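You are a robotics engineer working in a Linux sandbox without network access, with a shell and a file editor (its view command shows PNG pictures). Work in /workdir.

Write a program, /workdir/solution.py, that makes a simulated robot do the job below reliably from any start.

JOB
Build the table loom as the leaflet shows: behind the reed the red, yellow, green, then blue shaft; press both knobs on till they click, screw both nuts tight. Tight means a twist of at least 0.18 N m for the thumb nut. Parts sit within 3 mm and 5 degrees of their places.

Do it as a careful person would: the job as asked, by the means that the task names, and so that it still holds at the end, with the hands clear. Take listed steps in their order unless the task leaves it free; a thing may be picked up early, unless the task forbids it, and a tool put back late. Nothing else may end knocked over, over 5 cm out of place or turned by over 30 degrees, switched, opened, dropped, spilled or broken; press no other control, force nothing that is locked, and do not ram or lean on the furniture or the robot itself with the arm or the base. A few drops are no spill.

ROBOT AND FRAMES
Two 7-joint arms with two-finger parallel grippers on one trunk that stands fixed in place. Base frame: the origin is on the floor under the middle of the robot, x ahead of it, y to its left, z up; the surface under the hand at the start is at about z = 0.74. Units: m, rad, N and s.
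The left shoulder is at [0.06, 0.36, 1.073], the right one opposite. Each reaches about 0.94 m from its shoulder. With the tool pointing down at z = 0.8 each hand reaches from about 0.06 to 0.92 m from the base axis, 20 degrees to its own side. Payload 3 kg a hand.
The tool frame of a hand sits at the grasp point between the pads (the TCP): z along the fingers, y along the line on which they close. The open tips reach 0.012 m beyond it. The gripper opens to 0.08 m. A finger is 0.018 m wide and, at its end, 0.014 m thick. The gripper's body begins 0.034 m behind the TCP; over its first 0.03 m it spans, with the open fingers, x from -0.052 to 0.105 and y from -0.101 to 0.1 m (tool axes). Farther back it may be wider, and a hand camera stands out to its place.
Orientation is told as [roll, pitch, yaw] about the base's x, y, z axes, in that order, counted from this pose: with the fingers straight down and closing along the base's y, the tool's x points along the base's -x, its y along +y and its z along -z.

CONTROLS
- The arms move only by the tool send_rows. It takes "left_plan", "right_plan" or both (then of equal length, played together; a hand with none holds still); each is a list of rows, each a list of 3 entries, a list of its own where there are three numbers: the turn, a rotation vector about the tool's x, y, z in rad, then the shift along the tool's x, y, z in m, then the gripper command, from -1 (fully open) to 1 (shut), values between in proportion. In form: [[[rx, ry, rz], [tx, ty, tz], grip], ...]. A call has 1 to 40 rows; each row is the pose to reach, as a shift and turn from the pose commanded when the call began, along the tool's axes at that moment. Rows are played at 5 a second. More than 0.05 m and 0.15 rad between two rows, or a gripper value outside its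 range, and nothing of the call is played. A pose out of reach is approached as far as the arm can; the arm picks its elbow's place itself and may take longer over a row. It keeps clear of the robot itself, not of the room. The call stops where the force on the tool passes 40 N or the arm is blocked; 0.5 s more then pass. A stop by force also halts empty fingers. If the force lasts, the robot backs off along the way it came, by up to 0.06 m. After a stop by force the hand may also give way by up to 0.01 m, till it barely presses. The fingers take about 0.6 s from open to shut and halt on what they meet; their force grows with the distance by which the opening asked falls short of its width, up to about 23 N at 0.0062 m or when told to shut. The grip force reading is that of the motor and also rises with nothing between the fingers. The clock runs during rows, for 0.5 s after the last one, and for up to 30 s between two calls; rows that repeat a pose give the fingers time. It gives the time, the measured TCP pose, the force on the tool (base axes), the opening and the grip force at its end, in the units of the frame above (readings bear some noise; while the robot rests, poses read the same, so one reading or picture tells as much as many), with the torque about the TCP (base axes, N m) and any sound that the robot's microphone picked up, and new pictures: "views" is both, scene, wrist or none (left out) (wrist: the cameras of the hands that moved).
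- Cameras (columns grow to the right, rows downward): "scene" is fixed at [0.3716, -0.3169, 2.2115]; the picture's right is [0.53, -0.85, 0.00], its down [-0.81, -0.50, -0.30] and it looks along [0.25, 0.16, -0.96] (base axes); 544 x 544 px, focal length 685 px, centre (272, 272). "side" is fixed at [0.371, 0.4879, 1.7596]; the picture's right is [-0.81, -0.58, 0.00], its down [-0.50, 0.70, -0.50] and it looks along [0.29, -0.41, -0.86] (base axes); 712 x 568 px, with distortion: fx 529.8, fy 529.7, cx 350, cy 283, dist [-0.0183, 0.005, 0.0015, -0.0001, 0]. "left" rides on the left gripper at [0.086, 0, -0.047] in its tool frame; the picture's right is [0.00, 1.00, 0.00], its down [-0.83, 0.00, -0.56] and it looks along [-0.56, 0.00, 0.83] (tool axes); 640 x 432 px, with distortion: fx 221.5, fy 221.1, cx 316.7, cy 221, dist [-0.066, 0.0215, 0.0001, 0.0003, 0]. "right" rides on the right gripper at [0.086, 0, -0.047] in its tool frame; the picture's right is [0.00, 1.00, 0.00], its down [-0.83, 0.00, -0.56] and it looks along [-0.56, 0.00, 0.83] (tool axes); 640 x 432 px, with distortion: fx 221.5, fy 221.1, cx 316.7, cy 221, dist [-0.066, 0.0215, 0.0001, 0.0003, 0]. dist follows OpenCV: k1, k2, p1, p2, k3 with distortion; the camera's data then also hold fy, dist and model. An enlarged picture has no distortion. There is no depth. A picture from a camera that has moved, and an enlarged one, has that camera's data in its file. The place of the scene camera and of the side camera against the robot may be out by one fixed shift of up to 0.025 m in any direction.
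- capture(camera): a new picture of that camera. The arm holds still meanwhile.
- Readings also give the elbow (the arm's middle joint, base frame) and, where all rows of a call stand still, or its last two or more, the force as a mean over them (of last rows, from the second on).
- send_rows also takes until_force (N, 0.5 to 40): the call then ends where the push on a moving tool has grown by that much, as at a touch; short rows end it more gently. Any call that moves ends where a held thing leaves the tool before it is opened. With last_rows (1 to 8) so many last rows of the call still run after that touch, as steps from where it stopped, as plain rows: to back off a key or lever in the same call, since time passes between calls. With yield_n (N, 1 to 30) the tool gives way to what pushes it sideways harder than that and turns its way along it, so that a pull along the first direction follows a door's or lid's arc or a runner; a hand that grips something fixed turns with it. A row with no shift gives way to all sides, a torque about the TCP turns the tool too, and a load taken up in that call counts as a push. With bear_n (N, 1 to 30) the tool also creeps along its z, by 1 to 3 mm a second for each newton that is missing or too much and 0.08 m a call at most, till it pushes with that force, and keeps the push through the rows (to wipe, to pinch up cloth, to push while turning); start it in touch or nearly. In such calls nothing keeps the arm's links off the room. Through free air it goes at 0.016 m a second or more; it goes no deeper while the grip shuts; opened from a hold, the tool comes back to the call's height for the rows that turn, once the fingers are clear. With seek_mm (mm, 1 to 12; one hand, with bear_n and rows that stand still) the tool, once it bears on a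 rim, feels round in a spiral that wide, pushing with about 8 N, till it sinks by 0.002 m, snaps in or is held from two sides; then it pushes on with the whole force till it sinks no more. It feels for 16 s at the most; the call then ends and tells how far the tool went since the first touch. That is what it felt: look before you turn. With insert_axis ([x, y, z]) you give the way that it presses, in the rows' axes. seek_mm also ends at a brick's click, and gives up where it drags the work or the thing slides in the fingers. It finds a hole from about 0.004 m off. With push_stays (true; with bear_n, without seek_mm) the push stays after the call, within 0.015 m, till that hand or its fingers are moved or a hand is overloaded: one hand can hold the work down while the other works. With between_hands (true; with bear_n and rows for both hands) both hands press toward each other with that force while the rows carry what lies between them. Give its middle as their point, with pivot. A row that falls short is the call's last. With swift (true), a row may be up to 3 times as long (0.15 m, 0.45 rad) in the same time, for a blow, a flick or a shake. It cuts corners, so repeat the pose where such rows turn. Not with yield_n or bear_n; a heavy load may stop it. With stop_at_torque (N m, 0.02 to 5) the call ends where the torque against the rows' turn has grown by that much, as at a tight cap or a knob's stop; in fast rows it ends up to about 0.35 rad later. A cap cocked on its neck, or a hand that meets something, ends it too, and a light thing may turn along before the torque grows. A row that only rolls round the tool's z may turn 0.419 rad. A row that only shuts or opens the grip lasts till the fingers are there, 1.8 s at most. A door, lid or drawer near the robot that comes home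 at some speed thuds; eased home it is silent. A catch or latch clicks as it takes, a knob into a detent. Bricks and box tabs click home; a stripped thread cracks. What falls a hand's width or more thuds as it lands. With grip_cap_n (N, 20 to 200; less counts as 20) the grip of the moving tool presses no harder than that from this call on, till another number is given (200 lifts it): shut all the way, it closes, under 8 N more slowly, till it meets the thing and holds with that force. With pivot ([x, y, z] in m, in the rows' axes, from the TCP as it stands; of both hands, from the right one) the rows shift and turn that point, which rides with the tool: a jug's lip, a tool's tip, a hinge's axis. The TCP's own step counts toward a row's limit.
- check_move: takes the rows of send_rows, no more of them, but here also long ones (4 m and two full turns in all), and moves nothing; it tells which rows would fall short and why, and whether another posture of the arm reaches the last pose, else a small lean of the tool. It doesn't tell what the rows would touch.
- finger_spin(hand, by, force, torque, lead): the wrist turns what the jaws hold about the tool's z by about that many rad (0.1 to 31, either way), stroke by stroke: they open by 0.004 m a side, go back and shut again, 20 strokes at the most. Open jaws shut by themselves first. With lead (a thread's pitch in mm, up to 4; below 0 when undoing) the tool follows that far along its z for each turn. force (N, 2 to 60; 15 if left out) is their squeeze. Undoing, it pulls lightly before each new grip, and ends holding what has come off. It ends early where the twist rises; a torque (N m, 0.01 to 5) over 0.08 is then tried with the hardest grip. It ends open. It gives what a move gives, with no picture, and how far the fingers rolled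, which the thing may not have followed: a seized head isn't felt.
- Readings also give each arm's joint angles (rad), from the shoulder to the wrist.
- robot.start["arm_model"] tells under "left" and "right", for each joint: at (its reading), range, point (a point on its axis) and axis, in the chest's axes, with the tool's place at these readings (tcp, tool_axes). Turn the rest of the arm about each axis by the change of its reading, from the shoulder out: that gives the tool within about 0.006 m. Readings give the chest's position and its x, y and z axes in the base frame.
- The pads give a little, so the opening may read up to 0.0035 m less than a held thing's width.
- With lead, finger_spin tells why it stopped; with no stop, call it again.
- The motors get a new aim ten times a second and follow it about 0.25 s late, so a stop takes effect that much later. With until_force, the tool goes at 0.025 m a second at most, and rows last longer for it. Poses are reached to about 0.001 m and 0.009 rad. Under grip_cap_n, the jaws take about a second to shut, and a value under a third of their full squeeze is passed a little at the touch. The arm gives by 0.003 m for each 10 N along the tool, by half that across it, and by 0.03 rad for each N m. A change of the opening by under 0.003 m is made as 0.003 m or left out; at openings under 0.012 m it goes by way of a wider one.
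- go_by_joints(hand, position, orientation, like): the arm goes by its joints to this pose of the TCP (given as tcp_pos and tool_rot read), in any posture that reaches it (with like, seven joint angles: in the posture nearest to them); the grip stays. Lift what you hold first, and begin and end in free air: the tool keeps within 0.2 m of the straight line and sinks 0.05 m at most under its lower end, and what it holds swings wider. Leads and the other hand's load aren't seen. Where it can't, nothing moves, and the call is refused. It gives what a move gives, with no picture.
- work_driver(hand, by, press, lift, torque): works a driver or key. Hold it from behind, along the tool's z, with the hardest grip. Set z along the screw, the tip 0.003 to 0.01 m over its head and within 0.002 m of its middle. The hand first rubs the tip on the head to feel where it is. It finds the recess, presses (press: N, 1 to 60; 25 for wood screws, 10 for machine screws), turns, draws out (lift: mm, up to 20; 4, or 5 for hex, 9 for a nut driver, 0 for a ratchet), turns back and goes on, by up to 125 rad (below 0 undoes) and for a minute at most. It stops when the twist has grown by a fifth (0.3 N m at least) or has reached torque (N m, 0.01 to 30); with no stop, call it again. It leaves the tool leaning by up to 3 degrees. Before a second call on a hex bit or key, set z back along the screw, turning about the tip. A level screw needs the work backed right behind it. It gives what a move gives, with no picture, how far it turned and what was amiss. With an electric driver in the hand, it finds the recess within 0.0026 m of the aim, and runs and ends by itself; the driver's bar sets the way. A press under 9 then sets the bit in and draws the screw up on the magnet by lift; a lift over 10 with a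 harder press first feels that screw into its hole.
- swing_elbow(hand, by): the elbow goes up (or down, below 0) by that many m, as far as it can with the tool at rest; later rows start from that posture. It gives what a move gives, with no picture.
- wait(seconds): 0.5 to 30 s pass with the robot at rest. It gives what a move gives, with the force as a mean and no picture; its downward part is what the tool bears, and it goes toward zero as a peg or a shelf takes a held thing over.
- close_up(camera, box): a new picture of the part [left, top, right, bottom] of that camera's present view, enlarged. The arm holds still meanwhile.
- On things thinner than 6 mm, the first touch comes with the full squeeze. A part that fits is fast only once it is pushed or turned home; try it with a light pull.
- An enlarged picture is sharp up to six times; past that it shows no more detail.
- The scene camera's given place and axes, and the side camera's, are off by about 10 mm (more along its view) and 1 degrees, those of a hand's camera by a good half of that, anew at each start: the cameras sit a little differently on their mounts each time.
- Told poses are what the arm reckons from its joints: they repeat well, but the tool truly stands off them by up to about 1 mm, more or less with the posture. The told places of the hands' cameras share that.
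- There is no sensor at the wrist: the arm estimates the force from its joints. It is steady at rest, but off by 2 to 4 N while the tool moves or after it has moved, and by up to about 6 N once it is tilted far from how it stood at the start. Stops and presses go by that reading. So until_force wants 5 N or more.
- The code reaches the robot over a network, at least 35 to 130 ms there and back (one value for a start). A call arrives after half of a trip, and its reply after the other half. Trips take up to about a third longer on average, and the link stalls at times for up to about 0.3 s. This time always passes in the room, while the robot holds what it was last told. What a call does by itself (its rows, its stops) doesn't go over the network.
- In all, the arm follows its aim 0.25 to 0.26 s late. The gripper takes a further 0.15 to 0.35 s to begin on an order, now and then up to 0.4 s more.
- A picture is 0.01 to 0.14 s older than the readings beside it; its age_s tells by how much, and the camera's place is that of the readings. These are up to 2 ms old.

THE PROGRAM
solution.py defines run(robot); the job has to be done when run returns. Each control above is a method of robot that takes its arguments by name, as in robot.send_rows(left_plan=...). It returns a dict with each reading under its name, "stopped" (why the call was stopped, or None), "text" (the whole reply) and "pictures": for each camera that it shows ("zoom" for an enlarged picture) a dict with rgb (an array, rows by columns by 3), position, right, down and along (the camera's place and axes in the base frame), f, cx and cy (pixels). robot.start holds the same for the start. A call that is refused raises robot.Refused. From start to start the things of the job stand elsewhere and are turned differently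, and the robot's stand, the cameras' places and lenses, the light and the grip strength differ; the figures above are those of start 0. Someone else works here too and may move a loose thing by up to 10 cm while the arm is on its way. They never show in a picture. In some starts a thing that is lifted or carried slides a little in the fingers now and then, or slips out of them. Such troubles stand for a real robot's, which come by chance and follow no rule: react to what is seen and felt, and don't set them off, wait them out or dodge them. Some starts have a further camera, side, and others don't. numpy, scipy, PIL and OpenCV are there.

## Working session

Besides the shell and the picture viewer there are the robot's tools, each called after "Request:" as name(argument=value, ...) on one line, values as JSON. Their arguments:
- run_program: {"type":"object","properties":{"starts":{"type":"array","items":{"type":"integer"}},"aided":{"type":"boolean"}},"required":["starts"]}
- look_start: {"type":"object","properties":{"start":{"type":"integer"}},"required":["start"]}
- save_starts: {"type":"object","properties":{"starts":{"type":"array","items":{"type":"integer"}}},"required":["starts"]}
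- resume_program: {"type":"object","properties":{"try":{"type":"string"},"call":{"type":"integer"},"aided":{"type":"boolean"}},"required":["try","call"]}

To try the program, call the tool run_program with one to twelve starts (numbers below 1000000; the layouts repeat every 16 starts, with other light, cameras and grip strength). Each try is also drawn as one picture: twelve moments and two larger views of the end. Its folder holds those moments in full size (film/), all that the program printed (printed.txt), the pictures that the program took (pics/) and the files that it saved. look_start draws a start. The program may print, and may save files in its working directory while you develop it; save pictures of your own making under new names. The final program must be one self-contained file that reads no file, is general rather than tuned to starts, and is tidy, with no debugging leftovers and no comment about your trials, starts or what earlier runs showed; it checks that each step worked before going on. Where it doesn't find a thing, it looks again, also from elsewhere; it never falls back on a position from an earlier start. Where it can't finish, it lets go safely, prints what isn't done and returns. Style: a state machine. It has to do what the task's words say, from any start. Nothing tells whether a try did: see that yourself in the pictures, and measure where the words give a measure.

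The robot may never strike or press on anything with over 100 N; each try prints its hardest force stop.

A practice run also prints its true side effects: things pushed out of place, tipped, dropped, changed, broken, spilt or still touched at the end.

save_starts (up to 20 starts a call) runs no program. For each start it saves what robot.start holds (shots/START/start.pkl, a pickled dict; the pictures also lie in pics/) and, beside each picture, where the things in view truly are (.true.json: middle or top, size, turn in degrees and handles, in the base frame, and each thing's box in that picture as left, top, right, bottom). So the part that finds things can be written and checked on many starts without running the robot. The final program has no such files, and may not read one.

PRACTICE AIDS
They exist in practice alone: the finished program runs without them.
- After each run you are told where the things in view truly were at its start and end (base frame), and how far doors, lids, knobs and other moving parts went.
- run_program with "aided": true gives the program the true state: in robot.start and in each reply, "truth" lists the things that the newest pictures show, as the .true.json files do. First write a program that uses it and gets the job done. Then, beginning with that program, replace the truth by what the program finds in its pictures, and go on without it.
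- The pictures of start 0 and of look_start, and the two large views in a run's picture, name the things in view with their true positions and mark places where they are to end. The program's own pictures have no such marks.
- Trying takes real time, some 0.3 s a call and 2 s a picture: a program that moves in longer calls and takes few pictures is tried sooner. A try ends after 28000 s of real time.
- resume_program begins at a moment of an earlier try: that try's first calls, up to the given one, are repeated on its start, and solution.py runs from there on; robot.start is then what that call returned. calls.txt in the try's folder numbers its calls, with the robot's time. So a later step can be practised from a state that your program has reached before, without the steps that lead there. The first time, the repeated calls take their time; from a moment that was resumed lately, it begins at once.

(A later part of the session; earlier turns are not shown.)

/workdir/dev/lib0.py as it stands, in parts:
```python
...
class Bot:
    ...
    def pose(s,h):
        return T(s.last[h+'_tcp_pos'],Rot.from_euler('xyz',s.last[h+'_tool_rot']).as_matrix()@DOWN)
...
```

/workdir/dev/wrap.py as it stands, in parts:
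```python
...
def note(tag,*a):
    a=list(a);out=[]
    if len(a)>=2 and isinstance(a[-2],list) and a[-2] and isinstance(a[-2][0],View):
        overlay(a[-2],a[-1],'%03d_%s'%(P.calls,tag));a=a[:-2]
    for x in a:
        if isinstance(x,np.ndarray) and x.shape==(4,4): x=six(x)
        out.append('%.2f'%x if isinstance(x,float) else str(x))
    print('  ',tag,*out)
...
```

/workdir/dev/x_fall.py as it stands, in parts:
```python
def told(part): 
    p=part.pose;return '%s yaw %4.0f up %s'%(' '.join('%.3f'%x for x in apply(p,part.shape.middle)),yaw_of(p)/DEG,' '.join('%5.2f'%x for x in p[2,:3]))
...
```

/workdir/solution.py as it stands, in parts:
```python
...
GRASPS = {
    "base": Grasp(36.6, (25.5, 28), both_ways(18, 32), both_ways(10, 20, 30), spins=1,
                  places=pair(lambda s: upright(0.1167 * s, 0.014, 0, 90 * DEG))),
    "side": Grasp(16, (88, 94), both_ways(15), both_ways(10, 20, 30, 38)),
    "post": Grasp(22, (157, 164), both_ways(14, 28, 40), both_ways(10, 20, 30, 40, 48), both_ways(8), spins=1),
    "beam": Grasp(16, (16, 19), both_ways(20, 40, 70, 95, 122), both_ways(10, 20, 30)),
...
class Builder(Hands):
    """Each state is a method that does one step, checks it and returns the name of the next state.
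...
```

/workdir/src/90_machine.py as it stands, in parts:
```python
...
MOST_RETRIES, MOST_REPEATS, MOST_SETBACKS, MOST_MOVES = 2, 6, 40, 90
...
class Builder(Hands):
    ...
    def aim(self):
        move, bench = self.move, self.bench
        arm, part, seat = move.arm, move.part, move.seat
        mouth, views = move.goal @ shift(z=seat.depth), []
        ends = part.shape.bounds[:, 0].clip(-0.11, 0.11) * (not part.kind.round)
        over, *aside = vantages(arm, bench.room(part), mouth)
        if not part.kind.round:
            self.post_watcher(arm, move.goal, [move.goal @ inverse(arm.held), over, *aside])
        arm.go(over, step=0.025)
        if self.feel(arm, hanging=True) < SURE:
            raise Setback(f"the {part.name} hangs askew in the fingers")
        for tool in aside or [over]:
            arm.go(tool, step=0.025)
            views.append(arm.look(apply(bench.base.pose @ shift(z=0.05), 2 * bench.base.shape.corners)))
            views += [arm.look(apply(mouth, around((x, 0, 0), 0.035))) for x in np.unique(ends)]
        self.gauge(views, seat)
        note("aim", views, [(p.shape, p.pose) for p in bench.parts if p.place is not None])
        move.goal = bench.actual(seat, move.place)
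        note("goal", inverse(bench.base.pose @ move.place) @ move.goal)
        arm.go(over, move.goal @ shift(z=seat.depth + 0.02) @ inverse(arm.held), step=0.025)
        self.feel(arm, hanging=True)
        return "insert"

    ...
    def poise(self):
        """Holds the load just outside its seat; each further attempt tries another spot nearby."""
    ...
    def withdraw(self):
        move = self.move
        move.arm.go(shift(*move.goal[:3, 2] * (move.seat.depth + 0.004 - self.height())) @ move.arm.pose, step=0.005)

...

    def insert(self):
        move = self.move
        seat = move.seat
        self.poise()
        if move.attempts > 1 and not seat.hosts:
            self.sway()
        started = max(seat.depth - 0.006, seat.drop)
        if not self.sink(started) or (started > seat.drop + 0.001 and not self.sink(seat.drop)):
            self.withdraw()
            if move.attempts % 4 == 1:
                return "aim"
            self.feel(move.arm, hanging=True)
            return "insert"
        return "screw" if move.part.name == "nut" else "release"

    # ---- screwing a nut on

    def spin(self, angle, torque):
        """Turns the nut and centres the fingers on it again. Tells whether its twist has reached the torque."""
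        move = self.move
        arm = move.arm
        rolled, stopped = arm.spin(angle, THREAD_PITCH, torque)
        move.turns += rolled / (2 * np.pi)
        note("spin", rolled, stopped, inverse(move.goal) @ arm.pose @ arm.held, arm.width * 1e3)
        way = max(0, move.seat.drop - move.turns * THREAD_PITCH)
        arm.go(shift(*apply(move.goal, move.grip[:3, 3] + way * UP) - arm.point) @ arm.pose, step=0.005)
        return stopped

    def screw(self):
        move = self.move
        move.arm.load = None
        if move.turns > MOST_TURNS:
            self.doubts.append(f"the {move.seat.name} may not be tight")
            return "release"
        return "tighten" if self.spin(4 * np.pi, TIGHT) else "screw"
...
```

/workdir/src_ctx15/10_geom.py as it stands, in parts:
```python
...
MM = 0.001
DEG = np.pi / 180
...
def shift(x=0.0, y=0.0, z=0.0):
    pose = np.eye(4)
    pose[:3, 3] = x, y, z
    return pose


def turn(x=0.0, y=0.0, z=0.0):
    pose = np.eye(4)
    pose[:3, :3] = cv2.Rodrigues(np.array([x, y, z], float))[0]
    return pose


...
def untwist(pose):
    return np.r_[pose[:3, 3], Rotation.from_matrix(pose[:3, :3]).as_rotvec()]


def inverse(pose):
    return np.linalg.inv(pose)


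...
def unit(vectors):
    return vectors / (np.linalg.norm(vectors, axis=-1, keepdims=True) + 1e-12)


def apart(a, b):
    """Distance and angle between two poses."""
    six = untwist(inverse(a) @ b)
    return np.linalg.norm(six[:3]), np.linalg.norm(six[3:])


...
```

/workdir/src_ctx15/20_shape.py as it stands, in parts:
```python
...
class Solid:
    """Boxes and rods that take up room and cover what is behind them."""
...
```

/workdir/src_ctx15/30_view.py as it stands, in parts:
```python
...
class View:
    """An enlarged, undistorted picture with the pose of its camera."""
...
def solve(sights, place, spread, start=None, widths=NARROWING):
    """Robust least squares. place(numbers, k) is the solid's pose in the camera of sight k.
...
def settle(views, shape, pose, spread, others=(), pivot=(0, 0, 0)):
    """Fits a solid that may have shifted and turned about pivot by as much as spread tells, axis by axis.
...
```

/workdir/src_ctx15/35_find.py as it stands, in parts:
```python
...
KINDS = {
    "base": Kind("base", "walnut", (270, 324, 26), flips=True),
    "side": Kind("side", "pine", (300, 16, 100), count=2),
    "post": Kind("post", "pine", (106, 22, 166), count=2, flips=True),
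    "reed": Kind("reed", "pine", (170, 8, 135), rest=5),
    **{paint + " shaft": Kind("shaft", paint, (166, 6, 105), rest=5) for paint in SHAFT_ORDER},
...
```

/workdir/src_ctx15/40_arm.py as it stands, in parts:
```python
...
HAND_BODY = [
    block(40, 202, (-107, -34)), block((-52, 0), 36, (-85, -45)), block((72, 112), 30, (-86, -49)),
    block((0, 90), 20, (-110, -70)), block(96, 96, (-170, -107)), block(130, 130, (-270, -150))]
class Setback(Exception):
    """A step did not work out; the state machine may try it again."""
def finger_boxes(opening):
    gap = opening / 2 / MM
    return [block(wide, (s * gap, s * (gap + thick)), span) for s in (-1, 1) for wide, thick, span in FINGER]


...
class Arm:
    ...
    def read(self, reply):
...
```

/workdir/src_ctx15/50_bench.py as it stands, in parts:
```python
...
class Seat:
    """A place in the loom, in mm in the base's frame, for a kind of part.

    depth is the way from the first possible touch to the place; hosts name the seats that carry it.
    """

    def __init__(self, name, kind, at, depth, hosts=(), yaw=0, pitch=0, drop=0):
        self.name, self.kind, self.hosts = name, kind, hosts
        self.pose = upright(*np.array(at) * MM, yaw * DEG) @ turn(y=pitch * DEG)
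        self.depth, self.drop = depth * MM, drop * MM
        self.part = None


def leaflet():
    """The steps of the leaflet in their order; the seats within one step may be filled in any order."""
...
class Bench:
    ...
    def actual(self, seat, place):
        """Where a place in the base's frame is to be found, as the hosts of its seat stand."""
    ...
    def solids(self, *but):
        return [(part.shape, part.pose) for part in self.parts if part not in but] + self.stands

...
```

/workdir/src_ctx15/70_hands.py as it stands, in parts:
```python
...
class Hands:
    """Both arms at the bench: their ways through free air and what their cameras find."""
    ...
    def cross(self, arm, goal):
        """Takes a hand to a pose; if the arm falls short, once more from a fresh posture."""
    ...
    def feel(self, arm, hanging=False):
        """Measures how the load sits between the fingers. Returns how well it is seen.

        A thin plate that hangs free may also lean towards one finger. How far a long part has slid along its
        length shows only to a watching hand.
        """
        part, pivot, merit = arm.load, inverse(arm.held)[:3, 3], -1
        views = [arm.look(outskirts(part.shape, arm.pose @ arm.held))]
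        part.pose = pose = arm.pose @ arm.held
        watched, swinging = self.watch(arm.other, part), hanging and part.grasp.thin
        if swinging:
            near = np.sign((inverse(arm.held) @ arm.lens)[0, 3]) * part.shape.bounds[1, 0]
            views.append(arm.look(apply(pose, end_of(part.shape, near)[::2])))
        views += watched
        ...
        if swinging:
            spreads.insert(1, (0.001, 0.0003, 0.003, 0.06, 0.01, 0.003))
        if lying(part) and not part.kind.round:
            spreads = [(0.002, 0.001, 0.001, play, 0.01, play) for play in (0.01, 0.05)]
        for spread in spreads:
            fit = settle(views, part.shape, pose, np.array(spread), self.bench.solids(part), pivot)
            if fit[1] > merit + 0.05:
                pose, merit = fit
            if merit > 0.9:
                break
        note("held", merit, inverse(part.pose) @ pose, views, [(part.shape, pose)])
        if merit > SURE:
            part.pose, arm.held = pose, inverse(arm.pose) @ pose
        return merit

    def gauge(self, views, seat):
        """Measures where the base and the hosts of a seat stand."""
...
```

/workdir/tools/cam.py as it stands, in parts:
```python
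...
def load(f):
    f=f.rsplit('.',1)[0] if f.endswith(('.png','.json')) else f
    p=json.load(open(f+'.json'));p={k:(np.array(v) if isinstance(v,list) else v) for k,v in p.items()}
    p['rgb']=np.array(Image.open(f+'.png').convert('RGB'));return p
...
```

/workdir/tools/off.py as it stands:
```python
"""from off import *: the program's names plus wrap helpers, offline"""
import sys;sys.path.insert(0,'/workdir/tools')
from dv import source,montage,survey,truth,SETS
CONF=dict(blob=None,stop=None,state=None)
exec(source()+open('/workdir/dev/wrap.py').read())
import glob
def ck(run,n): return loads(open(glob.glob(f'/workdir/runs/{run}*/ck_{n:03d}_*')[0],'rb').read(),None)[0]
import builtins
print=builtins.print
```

```bash
cd /workdir && cat > dev/n1.py <<'E'
import sys;sys.path.insert(0,'/workdir/tools')
from off import *
import json,time
from PIL import Image
lens=np.eye(4);lens[:3,:3]=Rotation.from_matrix(np.array([[0,1,0],[-.83,0,-.56],[-.56,0,.83]]).T).as_matrix();lens[:3,3]=(.086,0,-.047)
shape=KINDS['nut'].shape
def view(run,n):
    p=f'runs/{run}/pics/{n:03d}_zoom'
    d=json.load(open(p+'.json'));d['rgb']=np.array(Image.open(p+'.png').convert('RGB'))
    v=View(d);tool=v.told@inverse(lens);v.own=[(Solid(finger_boxes(0.025)+HAND_BODY[:1]),tool)]
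    return v,tool
def seq(run,ns):
    held=None
    for n in ns:
        v,tool=view(run,n)
        if held is None:
            best=None
            for z in (0.0145,0.0165):
                h=shift(z=z)@turn(y=np.pi)
                f=settle([v],shape,tool@h,np.array([.003,.003,.003,.002,0,0]),[],(0,0,z))
                if best is None or f[1]>best[1]: best=f
            held=inverse(tool)@best[0];print(run,n,'first',np.round(held[:3,3]*1e3,1),round(best[1],2));continue
        pivot=inverse(held)[:3,3];out=[];t=time.time()
        for sp in [(p,.0003,p,.002,0,0) for p in (.0005,.003,.009)]+[(.002,.0003,.002,.002,a,0) for a in (.15,.45,1.0)]:
            f=settle([v],shape,tool@held,np.array(sp),[],pivot)
            u=untwist(inverse(held)@inverse(tool)@f[0])
            out.append(f'{f[1]:.2f}[{u[0]*1e3:.1f} {u[2]*1e3:.1f} {u[4]/DEG:.0f}]')
        print(n,' '.join(out),round(time.time()-t,1))
seq('051_start1020',[849,854,857,860,865,871])
seq('051_start1020',[961,966,970,975,980,985,989])
for run in ('051_start1018','051_start1019','051_start1021','051_start1022'):
    calls=[l.split() for l in open(f'runs/{run}/calls.txt')]
    pics=sorted(int(f.split('/')[-1].split('_')[0]) for f in glob.glob(f'runs/{run}/pics/*_zoom.png'))
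    cu=[int(c[0]) for c in calls if c[-1]=='close_up'];m=dict(zip(cu,pics))
    spins=[int(c[0]) for c in calls if c[-1]=='finger_spin'];firsts=[s for i,s in enumerate(spins) if i==0 or s-spins[i-1]>8]
    for s in firsts:
        before=[c for c in cu if c<s][-2:]
        seq(run,[m[c] for c in before[:1]+before])
E
OMP_NUM_THREADS=1 timeout 200 python dev/n1.py
```

```text
051_start1020 849 first [ 3.1  2.2 20.4] 0.44
854 0.51[-0.1 -0.1 -0] 0.80[-0.7 -1.0 -0] 0.82[-0.2 -1.3 -0] 0.83[-0.2 -1.3 -0] 0.80[-0.7 -1.0 0] 0.80[-0.7 -1.0 0] 0.1
857 0.47[0.1 0.1 -0] 0.49[0.8 -0.0 -0] 0.63[-5.8 5.9 0] 0.81[-3.5 0.5 11] 0.82[-3.6 0.6 11] 0.62[-5.8 2.3 15] 0.1
860 0.47[0.2 0.3 -0] 0.47[1.0 -0.1 -0] 0.69[-4.9 5.3 -0] 0.77[-3.7 0.6 11] 0.78[-3.8 0.7 11] 0.64[-5.9 2.3 15] 0.1
865 0.51[0.2 0.2 -0] 0.51[0.7 0.1 -0] 0.68[-4.6 5.1 -0] 0.81[-3.6 0.6 11] 0.82[-3.8 0.7 11] 0.59[-6.2 2.4 16] 0.0
871 0.57[-0.0 -0.0 0] 0.64[1.3 2.4 0] 0.56[11.7 -6.5 0] 0.72[-1.9 0.9 6] 0.73[-2.0 0.9 7] 0.77[-2.2 0.9 7] 0.1
051_start1020 961 first [ 0.9  1.6 15.6] 0.44
966 0.44[-0.0 -0.0 -0] 0.55[-4.8 -2.8 -0] 0.83[-1.8 -6.6 -0] 0.46[2.5 1.1 -8] 0.49[6.0 0.1 -27] 0.48[11.0 3.3 -47] 0.1
970 0.39[-0.1 -0.1 0] 0.61[-4.3 -2.4 0] 0.63[-7.3 -0.2 0] 0.65[-3.3 -1.8 2] 0.49[1.0 -2.1 -9] 0.41[13.5 8.3 -58] 0.1
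975 0.37[0.1 0.1 0] 0.56[-4.5 -2.1 0] 0.66[-8.3 0.7 0] 0.63[-3.2 -1.8 1] 0.62[-2.7 -2.1 2] 0.61[10.6 4.4 -42] 0.1
980 0.38[-0.0 0.0 0] 0.53[-4.5 -2.6 0] 0.56[-7.9 0.4 0] 0.62[-3.3 -1.8 2] 0.60[-0.1 -2.6 -6] 0.46[11.0 4.4 -42] 0.1
985 0.35[-0.0 0.0 0] 0.57[-4.4 -2.5 0] 0.53[-5.8 -1.2 0] 0.63[-3.3 -1.6 1] 0.53[-0.2 -2.4 -6] 0.52[0.6 -2.5 -8] 0.1
989 0.43[0.1 0.1 -0] 0.64[-4.3 -2.7 -0] 0.63[-4.8 -2.3 -0] 0.48[-1.1 -2.2 -2] 0.48[2.7 -1.5 -14] 0.38[12.9 7.7 -54] 0.1
051_start1018 825 first [ 0.5 -2.1 14.3] 0.87
825 0.85[-0.0 -0.0 0] 0.84[-0.0 0.0 0] 0.85[-0.0 0.0 0] 0.83[0.1 -0.0 -0] 0.83[0.1 -0.0 -0] 0.83[0.1 -0.0 -0] 0.0
830 0.89[0.1 -0.1 -0] 0.88[0.7 -0.4 -0] 0.87[0.9 -0.5 -0] 0.88[-0.2 -0.0 1] 0.88[-0.2 -0.0 1] 0.88[-0.2 0.0 1] 0.0
051_start1018 874 first [ 0.3 -2.  14.5] 0.88
874 0.87[-0.0 -0.0 -0] 0.87[-0.0 -0.0 -0] 0.89[-0.1 0.0 -0] 0.89[-1.0 0.4 1] 0.89[-1.0 0.4 1] 0.89[-1.0 0.4 1] 0.1
879 0.93[-0.1 -0.0 -0] 0.90[-0.6 0.2 0] 0.90[-0.8 0.3 0] 0.90[-0.5 0.2 0] 0.90[-0.5 0.2 0] 0.90[-0.5 0.2 0] 0.1
051_start1019 897 first [ 3.9 -1.  10.5] 0.9
897 0.90[-0.1 0.1 -0] 0.92[-0.7 0.4 -0] 0.92[-0.8 0.4 -0] 0.88[-0.4 0.2 -0] 0.89[-0.5 0.3 -0] 0.90[-0.5 0.3 -0] 0.0
901 0.90[-0.2 -0.0 0] 0.93[-1.0 0.4 0] 0.93[-1.1 0.4 0] 0.91[-0.9 0.3 0] 0.91[-0.9 0.3 0] 0.91[-0.9 0.3 0] 0.1
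051_start1019 931 first [ 4.  -1.  10.9] 0.84
931 0.82[-0.1 0.1 0] 0.86[-0.4 0.2 0] 0.87[-0.5 0.3 0] 0.86[-0.2 0.1 -0] 0.85[-0.3 0.2 -0] 0.85[-0.3 0.2 -0] 0.1
935 0.85[-0.1 0.0 -0] 0.90[-0.4 0.2 -0] 0.92[-0.4 0.2 -0] 0.88[-0.3 0.2 -0] 0.88[-0.3 0.2 -0] 0.88[-0.3 0.2 -0] 0.1
051_start1021 826 first [-2.8 -1.2 14.9] 0.86
826 0.83[0.1 -0.0 -0] 0.86[0.4 -0.2 -0] 0.86[0.8 -0.4 -0] 0.83[0.4 -0.2 0] 0.83[0.4 -0.2 0] 0.83[0.4 -0.2 0] 0.0
830 0.80[0.1 -0.1 0] 0.80[1.0 -0.5 0] 0.80[1.2 -0.6 0] 0.78[0.7 -0.4 0] 0.78[0.7 -0.4 0] 0.78[0.7 -0.4 0] 0.0
051_start1021 861 first [-3.1 -1.  14. ] 0.92
861 0.90[0.0 -0.0 -0] 0.93[0.1 -0.1 -0] 0.93[0.2 -0.1 -0] 0.92[-0.0 -0.0 0] 0.90[-0.0 -0.0 0] 0.90[-0.0 -0.0 0] 0.1
866 0.88[-0.0 -0.1 0] 0.88[-0.1 -0.0 0] 0.88[-0.1 -0.0 0] 0.88[-0.2 -0.0 0] 0.88[-0.2 -0.0 0] 0.88[-0.2 -0.0 0] 0.1
051_start1022 768 first [ 1.1 -3.3 16.8] 0.89
768 0.89[0.0 -0.0 0] 0.89[0.1 -0.1 0] 0.89[0.2 -0.1 -0] 0.88[0.4 -0.2 -0] 0.87[0.4 -0.2 -0] 0.87[0.4 -0.2 -0] 0.0
773 0.91[-0.1 -0.1 0] 0.94[-0.3 0.0 0] 0.91[-0.3 -0.0 0] 0.94[-0.0 -0.1 -0] 0.94[-0.1 -0.1 -0] 0.94[0.0 -0.1 -0] 0.0
051_start1022 816 first [ 1.2 -3.3 16.9] 0.92
816 0.91[-0.0 0.0 -0] 0.91[-0.1 0.1 -0] 0.91[-0.1 0.1 -0] 0.91[-0.0 0.0 -0] 0.91[-0.0 0.0 -0] 0.91[-0.0 0.0 -0] 0.0
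819 0.96[0.0 -0.1 0] 0.95[0.2 -0.2 0] 0.95[0.3 -0.2 0] 0.97[0.0 -0.1 0] 0.97[0.0 -0.1 0] 0.97[0.0 -0.1 0] 0.0
```

```bash
cd /workdir && sed -i '/^seq(/,$d' dev/n1.py && cat > dev/n2.py <<'E'
exec(open('/workdir/dev/n1.py').read())
run='051_start1020'
def nut(n):
    v,tool=view(run,n);best=None
    for x in (-.004,0,.004):
      for z in (.012,.017,.022):
        for a in (0,.2):
          h=shift(x,0.002,z)@turn(y=np.pi)@turn(y=a)
          f=settle([v],shape,tool@h,np.array([.003,.002,.003,.002,.1,0]),[],(0,0,0))
          if best is None or f[1]>best[1]: best=f
    h=inverse(tool)@best[0]
    print(n,'nut world',np.round(best[0][:3,3]*1e3,1),'axis',np.round(best[0][:3,2],2),'in tool',np.round(h[:3,3]*1e3,1),round(best[1],2))
for n in (849,854,857,865,961,966,970,980,985,989): nut(n)
def tip(n):
    v,tool=view(run,n)
    im=v.rgb;g=im.min(2);m=((g>205)&(np.ptp(im,axis=2)<45)).astype(np.uint8);m[:,:280]=0;m[:,350:]=0;m[140:]=0
    m=cv2.morphologyEx(m,cv2.MORPH_OPEN,np.ones((7,7),np.uint8))
    k,l,st,c=cv2.connectedComponentsWithStats(m)
    i=1+np.argmax(c[1:,1]);d=v.pose[:3,:3]@unit(np.r_[(c[i]-v.centre)/v.focal,1]);print(n,c[i].round(1),st[i,2:])
    return v.pose[:3,3],d
for ns in ((849,854,860,865),(961,966,975,980)):
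    rays=[tip(n) for n in ns]
    A=sum(np.eye(3)-np.outer(d,d) for o,d in rays);b=sum((np.eye(3)-np.outer(d,d))@o for o,d in rays);p=np.linalg.solve(A,b)
    print('tip',np.round(p*1e3,1),[round(np.linalg.norm(np.cross(p-o,d))*1e3,2) for o,d in rays])
E
OMP_NUM_THREADS=1 timeout 200 python dev/n2.py
```

```text
849 nut world [626.3 -92.5 970.6] axis [0. 0. 1.] in tool [ 3.1  1.5 21.9] 0.86
854 nut world [627.1 -92.9 957.2] axis [-0.  0.  1.] in tool [ 3.2  1.4 21.9] 0.9
857 nut world [628.  -95.9 934.7] axis [-0.  -0.1  1. ] in tool [ 1.8  1.4 22.9] 0.91
865 nut world [ 627.7 -101.8  947.8] axis [-0.  -0.2  1. ] in tool [ 1.3  1.5 23.1] 0.9
961 nut world [626.6 -92.2 969.8] axis [-0.  0.  1.] in tool [ 2.8  1.5 22.1] 0.91
966 nut world [628.1 -92.4 956.7] axis [-0.  0.  1.] in tool [ 3.1  1.5 21.9] 0.86
970 nut world [626.8 -94.7 935.5] axis [-0.  -0.1  1. ] in tool [ 2.6  1.4 22.5] 0.92
980 nut world [627.5 -88.8 956.9] axis [-0.  -0.1  1. ] in tool [ 4.4  1.3 21.4] 0.9
985 nut world [627.1 -90.6 942.2] axis [-0.  -0.1  1. ] in tool [ 4.6  1.4 21.1] 0.94
989 nut world [627.8 -93.4 930.2] axis [-0.  -0.1  1. ] in tool [ 2.   1.4 22.5] 0.93
849 [319.5  49.5] [10  8 77]
854 [317.1  94.9] [ 17  13 196]
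Traceback (most recent call last):
  File "/workdir/dev/n2.py", line 22, in <module>
    rays=[tip(n) for n in ns]
          ~~~^^^
  File "/workdir/dev/n2.py", line 19, in tip
    i=1+np.argmax(c[1:,1]);d=v.pose[:3,:3]@unit(np.r_[(c[i]-v.centre)/v.focal,1]);print(n,c[i].round(1),st[i,2:])
        ~~~~~~~~~^^^^^^^^^
    return _wrapfunc(a, 'argmax', axis=axis, out=out, **kwds)
    return bound(*args, **kwds)
ValueError: attempt to get argmax of an empty sequence
```

```bash
cd /workdir && cat > dev/n3.py <<'E'
exec(open('/workdir/dev/n1.py').read())
def feel(run,n,held):
    v,tool=view(run,n);start=pose=tool@held;merit=-1;pivot=np.array([0,0,.0155])
    for p in (.0005,.003,.009):
        f=settle([v],shape,pose,np.array((p,.0003,p,.002,0,0)),[],pivot)
        if f[1]>merit+.05: pose,merit=f
        if merit>.9: break
    u=untwist(inverse(start)@pose);out=f'{n} flat {merit:.2f}[{u[0]*1e3:.1f} {u[2]*1e3:.1f}]'
    for pl in (.0007,.0015):
      for a in (.15,.45):
        f=settle([v],shape,start,np.array((pl,.0003,pl,.002,a,0)),[],pivot);u=untwist(inverse(start)@f[0])
        out+=f'  {f[1]:.2f}[{u[0]*1e3:.1f} {u[2]*1e3:.1f} {u[4]/DEG:.0f}]'
    print(out)
H=lambda x,y,z: shift(x*MM,y*MM,z*MM)@turn(y=np.pi)
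for h in (H(3.1,1.5,21.9),H(4.3,1.5,21.2),H(2,1.5,22.6)):
  for n in (849,854,961,966,857,860,865,871,970,975,980,985,989): feel('051_start1020',n,h)
  print()
for run,ns,h in (('051_start1018',(825,830,874,879),H(.4,-2,14.4)),('051_start1019',(897,901,931,935),H(4.3,-1,10.8)),('051_start1021',(826,830,861,866),H(-3,-1.1,14.5)),('051_start1022',(768,773,816,819),H(1.1,-3.3,16.8))):
    for n in ns: feel(run,n,h)
E
OMP_NUM_THREADS=1 timeout 200 python dev/n3.py
```

```text
849 flat 0.83[-0.0 -0.0]  0.84[0.2 -0.1 -0]  0.84[0.2 -0.1 -0]  0.85[0.5 -0.2 -1]  0.86[0.5 -0.3 -1]
854 flat 0.85[-0.0 -0.0]  0.85[0.2 -0.1 -0]  0.85[0.2 -0.1 -0]  0.87[0.5 -0.3 -1]  0.87[0.3 -0.2 -0]
961 flat 0.91[0.0 -0.0]  0.90[0.1 -0.1 -0]  0.90[0.1 -0.1 -0]  0.88[0.4 -0.2 -0]  0.89[0.2 -0.2 -0]
966 flat 0.86[0.0 -0.1]  0.86[0.1 -0.1 -0]  0.86[0.1 -0.1 -0]  0.86[0.5 -0.3 -0]  0.85[0.3 -0.2 -0]
857 flat 0.64[-5.9 7.5]  0.66[-1.1 0.1 4]  0.53[-6.1 1.3 24]  0.86[-1.8 0.9 10]  0.89[-1.9 0.9 10]
860 flat 0.63[-4.1 6.3]  0.56[-1.1 0.0 4]  0.44[-5.4 0.8 20]  0.85[-1.8 0.9 10]  0.88[-1.9 0.9 10]
865 flat 0.65[-4.2 6.3]  0.56[-1.1 0.0 4]  0.48[-6.3 1.3 24]  0.88[-1.8 0.9 10]  0.90[-1.8 0.9 10]
871 flat 0.63[0.1 0.1]  0.61[-0.0 0.2 1]  0.52[-3.8 0.6 14]  0.55[-0.6 1.3 7]  0.62[-0.7 1.4 7]
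970 flat 0.59[0.1 0.1]  0.60[-1.1 0.2 4]  0.83[-1.7 0.7 9]  0.90[-1.4 0.6 8]  0.91[-1.5 0.6 8]
975 flat 0.63[1.3 0.2]  0.56[-0.9 -0.0 3]  0.45[-5.8 1.1 22]  0.90[-1.3 0.5 8]  0.91[-1.4 0.6 8]
980 flat 0.56[2.3 -0.5]  0.64[-1.1 0.1 4]  0.65[-1.1 0.1 4]  0.91[-1.4 0.6 8]  0.91[-1.4 0.6 8]
985 flat 0.64[1.6 0.1]  0.62[-0.9 0.2 3]  0.61[-1.0 0.3 4]  0.92[-1.2 0.7 8]  0.93[-1.3 0.7 8]
989 flat 0.63[0.2 0.2]  0.64[-0.5 0.2 2]  0.87[-1.2 0.7 7]  0.94[-0.9 0.6 6]  0.93[-1.0 0.6 6]

849 flat 0.88[0.2 -0.1]  0.89[0.2 -0.1 0]  0.89[0.2 -0.1 0]  0.90[1.0 -0.6 -0]  0.87[0.9 -0.5 -0]
854 flat 0.86[0.1 -0.1]  0.89[0.2 -0.1 0]  0.89[0.2 -0.1 0]  0.90[0.9 -0.5 -0]  0.90[0.9 -0.5 -0]
961 flat 0.92[0.2 -0.1]  0.91[0.1 -0.1 1]  0.91[0.1 -0.1 1]  0.90[0.8 -0.5 0]  0.90[0.8 -0.5 0]
966 flat 0.87[0.2 -0.1]  0.88[0.1 -0.1 1]  0.88[0.1 -0.1 1]  0.89[0.9 -0.6 0]  0.89[0.9 -0.6 0]
857 flat 0.66[-4.7 6.8]  0.63[-1.5 0.3 6]  0.52[-5.9 1.5 23]  0.92[-1.4 0.7 11]  0.89[-1.3 0.6 11]
860 flat 0.66[-4.5 6.6]  0.54[-1.3 0.2 5]  0.48[-5.8 1.5 23]  0.88[-1.5 0.7 11]  0.87[-1.4 0.7 11]
865 flat 0.69[-4.6 6.7]  0.58[-1.3 0.2 5]  0.49[-5.8 1.5 23]  0.89[-1.5 0.7 11]  0.89[-1.5 0.7 11]
871 flat 0.65[0.0 0.1]  0.67[-1.0 0.0 3]  0.49[-4.7 0.6 17]  0.63[-1.0 1.6 7]  0.63[-1.1 1.6 7]
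970 flat 0.61[1.6 0.4]  0.61[-1.3 0.2 5]  0.52[-5.8 1.2 22]  0.90[-0.9 0.3 8]  0.89[-1.0 0.3 9]
975 flat 0.62[1.9 0.0]  0.57[-1.2 0.2 4]  0.44[-5.7 1.2 22]  0.89[-1.0 0.4 9]  0.88[-1.1 0.4 9]
980 flat 0.57[1.4 0.6]  0.58[-1.2 0.2 4]  0.49[-5.6 1.2 22]  0.87[-1.0 0.3 8]  0.86[-1.1 0.4 9]
985 flat 0.73[2.3 -0.3]  0.62[-0.9 0.2 4]  0.53[-5.5 1.2 21]  0.94[-0.9 0.5 8]  0.92[-0.8 0.4 8]
989 flat 0.66[-0.2 -0.2]  0.63[-0.7 0.2 3]  0.64[-0.8 0.2 3]  0.93[-0.5 0.3 7]  0.93[-0.6 0.4 7]

849 flat 0.88[-1.1 0.6]  0.87[0.1 0.0 -1]  0.84[0.1 0.0 -1]  0.85[-0.1 0.1 -1]  0.84[-0.1 0.2 -1]
854 flat 0.89[-1.0 0.6]  0.83[0.1 0.0 -1]  0.82[0.1 0.0 -1]  0.83[-0.2 0.2 -1]  0.82[-0.1 0.1 -1]
961 flat 0.88[-0.7 0.4]  0.84[0.1 0.0 -1]  0.83[0.1 0.0 -1]  0.88[-0.1 0.1 -1]  0.83[-0.1 0.1 -1]
966 flat 0.82[-0.2 0.0]  0.80[0.1 0.0 -1]  0.82[0.1 0.0 -1]  0.82[0.0 0.1 -1]  0.82[-0.1 0.1 -1]
857 flat 0.53[0.1 0.1]  0.59[-1.0 0.0 4]  0.52[-6.2 1.3 23]  0.86[-2.2 1.2 10]  0.87[-2.2 1.1 10]
860 flat 0.58[-4.8 6.7]  0.59[-0.9 -0.1 3]  0.51[-5.7 1.4 22]  0.83[-2.2 1.2 10]  0.84[-2.2 1.2 10]
865 flat 0.60[-5.7 7.2]  0.57[-0.9 -0.0 3]  0.59[-0.9 -0.1 3]  0.85[-2.2 1.1 10]  0.88[-2.2 1.2 10]
871 flat 0.62[0.1 0.1]  0.62[-0.5 -0.1 2]  0.48[-4.2 0.5 15]  0.67[-0.2 1.2 6]  0.70[-0.4 1.1 7]
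970 flat 0.65[10.7 -5.6]  0.68[-0.8 0.2 4]  0.75[-0.9 0.2 4]  0.88[-1.8 0.9 8]  0.94[-2.0 0.9 8]
975 flat 0.63[-7.0 7.6]  0.69[-0.7 0.2 3]  0.63[-0.9 0.2 4]  0.93[-1.8 0.9 8]  0.90[-1.9 0.9 8]
980 flat 0.63[1.7 -0.4]  0.55[-0.9 0.2 4]  0.67[-1.0 0.2 4]  0.88[-1.8 0.9 8]  0.89[-1.9 0.9 8]
985 flat 0.61[-0.1 -0.1]  0.61[-0.7 0.2 3]  0.61[-0.7 0.3 3]  0.92[-1.8 1.0 8]  0.91[-1.8 1.0 8]
989 flat 0.64[0.3 0.3]  0.69[0.1 0.3 1]  0.70[0.1 0.2 1]  0.95[-1.5 0.9 6]  0.95[-1.5 1.0 6]

825 flat 0.85[0.0 0.0]  0.85[0.1 0.0 -0]  0.85[0.1 0.0 -0]  0.85[0.1 0.0 -0]  0.85[0.1 0.0 -0]
830 flat 0.90[0.1 -0.0]  0.90[-0.2 0.0 1]  0.90[-0.2 0.0 1]  0.89[-0.2 0.1 1]  0.89[-0.2 0.1 1]
874 flat 0.89[-0.0 -0.1]  0.89[-0.4 -0.0 1]  0.89[-0.4 -0.0 1]  0.90[-0.8 0.2 1]  0.90[-0.8 0.2 1]
879 flat 0.91[-0.1 -0.1]  0.91[-0.1 -0.1 -0]  0.91[-0.1 -0.1 -0]  0.90[-0.4 0.0 0]  0.90[-0.4 0.0 0]
897 flat 0.89[0.2 0.4]  0.89[0.4 0.4 -0]  0.88[0.4 0.4 -0]  0.89[-0.1 0.6 -0]  0.90[-0.1 0.6 -0]
901 flat 0.93[0.0 0.3]  0.93[0.1 0.3 -0]  0.93[0.1 0.3 -0]  0.91[-0.4 0.6 0]  0.91[-0.4 0.6 0]
931 flat 0.88[-0.2 0.2]  0.82[0.0 0.1 -0]  0.82[0.0 0.1 -0]  0.85[-0.0 0.1 -0]  0.83[-0.1 0.2 -0]
935 flat 0.89[-0.0 0.1]  0.89[0.0 0.1 -0]  0.89[0.0 0.1 -0]  0.92[-0.1 0.1 -0]  0.92[-0.1 0.1 -0]
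826 flat 0.88[-0.1 -0.4]  0.88[-0.1 -0.5 0]  0.89[-0.2 -0.5 0]  0.86[0.2 -0.6 -0]  0.86[0.2 -0.6 -0]
830 flat 0.93[-0.0 -0.4]  0.93[-0.1 -0.5 0]  0.91[-0.2 -0.5 0]  0.81[0.5 -0.8 0]  0.81[0.5 -0.8 0]
861 flat 0.89[0.2 0.4]  0.90[0.1 0.4 0]  0.89[0.1 0.4 0]  0.90[0.1 0.4 0]  0.91[0.1 0.4 0]
866 flat 0.90[0.2 0.3]  0.89[0.0 0.4 0]  0.90[0.0 0.4 0]  0.89[-0.0 0.4 0]  0.89[-0.0 0.4 0]
768 flat 0.89[0.0 -0.0]  0.90[0.2 -0.0 -0]  0.90[0.2 -0.0 -0]  0.86[0.4 -0.1 -0]  0.85[0.4 -0.1 -0]
773 flat 0.95[-0.3 0.0]  0.87[0.0 -0.1 -0]  0.87[0.0 -0.1 -0]  0.92[0.0 -0.1 -0]  0.95[0.1 -0.1 -0]
816 flat 0.90[-0.1 -0.1]  0.90[-0.0 -0.1 -0]  0.90[-0.0 -0.1 -0]  0.94[-0.1 -0.1 -0]  0.91[-0.1 -0.1 -0]
819 flat 0.95[-0.1 -0.2]  0.95[-0.1 -0.2 0]  0.95[-0.1 -0.2 0]  0.94[-0.2 -0.1 0]  0.94[-0.2 -0.1 0]
```

```bash
cd /workdir && python - <<'E'
def sub(p,a,b):
    s=open(p).read();assert s.count(a)==1,(p,a,s.count(a));open(p,'w').write(s.replace(a,b))
sub('src/70_hands.py',"""            if merit > 0.9:
                break
        note("held",""","""            if merit > 0.9:
                break
        if part.name == "nut":
            spread = np.array([0.0015, 0.0003, 0.0015, 0.002, 0.45, 0])
            fit = settle(views, part.shape, part.pose, spread, self.bench.solids(part), pivot)
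            if fit[1] > merit + 0.03 and apart(fit[0], part.pose)[1] > TIPPED:
                pose, merit = fit
        note("held",""")
sub('src/70_hands.py',"""length shows only to a watching hand.
""","""length shows only to a watching hand. A nut counts as square unless it has plainly tipped.
""")
sub('src/50_bench.py',"""    depth is the way from the first possible touch to the place; hosts name the seats that carry it.
""","""    depth is the way from the first possible touch to the place; hosts name the seats that carry it.
    bias is how far it has been felt to lie from where it is seen.
""")
sub('src/50_bench.py',"""        self.part = None


def leaflet""","""        self.part, self.bias = None, np.zeros(3)


def leaflet""")
sub('src/90_machine.py',"move.goal = bench.actual(seat, move.place)\n        note(\"goal\"","move.goal = shift(*seat.bias) @ bench.actual(seat, move.place)\n        note(\"goal\"")
sub('src/90_machine.py',"""    def insert(self):
        move = self.move
        seat = move.seat
        self.poise()
""","""    def nut_has_tipped(self):
        return self.move.part.name == "nut" and self.move.arm.held[2, 2] > -np.cos(0.8 * TIPPED)

    def insert(self):
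        move = self.move
        seat = move.seat
        if self.nut_has_tipped():
            return "retake"
        self.poise()
""")
sub('src/90_machine.py',"""            self.withdraw()
            if move.attempts % 4 == 1:
""","""            self.withdraw()
            if self.nut_has_tipped():
                return "retake"
            if move.attempts % 4 == 1:
""")
sub('src/90_machine.py',"""    # ---- screwing a nut on

""","""    # ---- screwing a nut on

    def retake(self):
        \"\"\"A nut that meets the end of its stud tips with its foot towards it: take it anew and aim further that way.\"\"\"
        move = self.move
        foot = -move.arm.pose[:3, :2] @ move.arm.held[:2, 2]
        if move.attempts:
            move.seat.bias += 0.0015 * unit(foot * (1, 1, 0))
        move.retries = MOST_RETRIES
        raise Setback(f"the {move.seat.name} has tipped in the fingers")

""")
E
sed -n 1,22p src/70_hands.py; grep -n "^def apart" -A4 src/10_geom.py; grep -n "def fill" -A4 src/60_plan.py; sed -n '/^def best_putting/,/^def /p;/^def places/,/^def /p' src/60_plan.py; sed -n '/def travel/,/^$/p;/def cross/,/^$/p' src/70_hands.py; grep -n "bias" src/*.py
```

```text
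# ---------------------------------------------------------------- moving about and looking

CARRY_ROOM = 0.03
LOOKOUT = 1.04
SURE = 0.45
OUT_OF_REACH = "out of reach"


def patch(y, half, xs=(0.45, 1.05)):
    """The corners of a strip across the table."""
    return [(x, y + side * half, TABLE_Z) for x in xs for side in (-1, 1)]


def outskirts(shape, pose):
    """The corners of a box that holds a placed solid with some room to spare."""
    return apply(pose, shape.corners + 0.012 * np.sign(shape.corners - shape.middle))


def end_of(shape, x):
    """The corners of a box that holds the piece of a solid near x."""
    return np.c_[np.clip(shape.corners[:, 0], x - 0.06, x + 0.06), shape.corners[:, 1:]]

71:def apart(a, b):
72-    """Distance and angle between two poses."""
73-    six = untwist(inverse(a) @ b)
74-    return np.linalg.norm(six[:3]), np.linalg.norm(six[3:])
75-
121:    def fill(self):
122-        """Takes the part to be in its seat."""
123-        self.part.pose, self.part.seat, self.part.place, self.seat.part = self.goal, self.seat, self.place, self.part
124-
125-
def best_putting(arm, bench, part, goal, grip, seat=None):
    """The cheapest way to put a held part at goal: its cost, and the goal as the part is to be turned."""
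    grasp, best = part.grasp, (np.inf, None)
    if seat and part.name == "nut" and grip[2, 2] > -0.999:
        return best
    if seat and part.name == "knob" and goal[1, 2] * arm.sign < 0:
        return best
    room, (drop, depth) = bench.room(part), (seat.drop, seat.depth) if seat else (0, 0.01)
    for spin in grasp.spins:
        tools = [goal @ spin @ shift(z=way) @ grip for way in (drop, (drop + depth) / 2, depth + 0.01)]
        cost = strain(arm, room, tools + [backed(tools[0], 0.03)], grasp.width + 2 * grasp.rooms[-1])
        if cost < best[0]:
            best = cost, goal @ spin
    return best


# An option is a tuple of cost, hand, grip and what has been worked out for it. Lists of options are sorted by cost.

def holds(arms, part, any_grip=False):
    def cross(self, arm, goal):
        """Takes a hand to a pose; if the arm falls short, once more from a fresh posture."""
        arm.watching = False
        trouble = self.reach(arm, goal, 0)
        if trouble == OUT_OF_REACH:
            self.reach(arm, arm.home, 0.03)
            arm.unwind()
            trouble = self.reach(arm, goal, 0.03)
        if trouble:
            arm.shunned.append(goal)
            raise Setback(f"the {arm.name} hand did not get to its place: {trouble}")

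    def travel(self, arm, goal):
        self.send_home(arm.other)
        self.cross(arm, goal)

src/50_bench.py:10:    bias is how far it has been felt to lie from where it is seen.
src/50_bench.py:17:        self.part, self.bias = None, np.zeros(3)
src/90_machine.py:205:        move.goal = shift(*seat.bias) @ bench.actual(seat, move.place)
src/90_machine.py:281:            move.seat.bias += 0.0015 * unit(foot * (1, 1, 0))
```

```bash
cd /workdir && sed -i 's/^SURE = 0.45$/SURE = 0.45\nTIPPED = 4 * DEG/' src/70_hands.py && python tools/build.py final && python tools/lint.py && cat > dev/n4.py <<'E'
exec(open('/workdir/dev/n1.py').read())
import types
for n in (854,857,970):
    v,tool=view('051_start1020',n)
    part=types.SimpleNamespace(name='nut',shape=shape,kind=KINDS['nut'],grasp=GRASPS['nut'],pose=None)
    arm=types.SimpleNamespace(load=part,held=shift(.0031,.0015,.0219)@turn(y=np.pi),pose=tool,look=lambda p:v,other=None,lens=lens)
    seat=leaflet()[-3][0]
    me=types.SimpleNamespace(watch=lambda a,p:[],bench=types.SimpleNamespace(solids=lambda p:[]),move=types.SimpleNamespace(arm=arm,part=part,seat=seat,attempts=1))
    globals()['note']=lambda *a:None
    m=Hands.feel(me,arm);t=Builder.nut_has_tipped(me);print(n,round(m,2),t)
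    if t:
        try: Builder.retake(me)
        except Setback as e: print(e,seat.bias*1e3)
E
OMP_NUM_THREADS=1 python dev/n4.py; grep -n -i "trial\|start [0-9]\|run 0\|debug\|note(" solution.py | head; diff tmp/solution_051.py solution.py | grep -c '^>'
```

```text
undefined {}
attrs unknown {'close_up': 976, 'integers': 1215, 'default_rng': 1275, 'send_rows': 1962, 'Refused': 2194, 'finger_spin': 955, 'go_by_joints': 962, 'choice': 1144, 'permutation': 1154, 'uniform': 1219, 'normal': 1151, 'exponential': 1223}
unused ['_']
long [] lines 2621
446:    def misses(trial):
447:        return np.concatenate([sights[k].misses(place(trial, k)) for k in used])
1231:    """Improves poses by chance trials of the given sizes, and drops the poorest. Returns the others, best first."""
1240:        trials = np.repeat(poses, tries, 0) @ shift(*shape.middle) @ changes @ shift(*-shape.middle)
1241:        floor = TABLE_Z - (trials[:, 2, :3] @ shape.corners.T).min(1)
1242:        trials[:, 2, 3] = np.clip(trials[:, 2, 3], floor, floor + HIGHEST_REST)
1243:        scores = score(trials, step).reshape(-1, tries)
1245:        poses = trials.reshape(-1, tries, 4, 4)[best, scores.argmax(1)[best]]
26
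Traceback (most recent call last):
  File "/workdir/dev/n4.py", line 10, in <module>
    m=Hands.feel(me,arm);t=Builder.nut_has_tipped(me);print(n,round(m,2),t)
  File "<string>", line 2140, in feel
  File "<string>", line 2701, in note
NameError: name 'P' is not defined. Did you mean: 'UP'?
```

```bash
cd /workdir && sed -i "s/globals()\['note'\]/Hands.feel.__globals__['note']/" dev/n4.py && OMP_NUM_THREADS=1 python dev/n4.py
```

```text
854 0.85 False
857 0.92 True
the left nut has tipped in the fingers [-0.   1.5  0. ]
970 0.91 True
the left nut has tipped in the fingers [0.  1.5 0. ]
```

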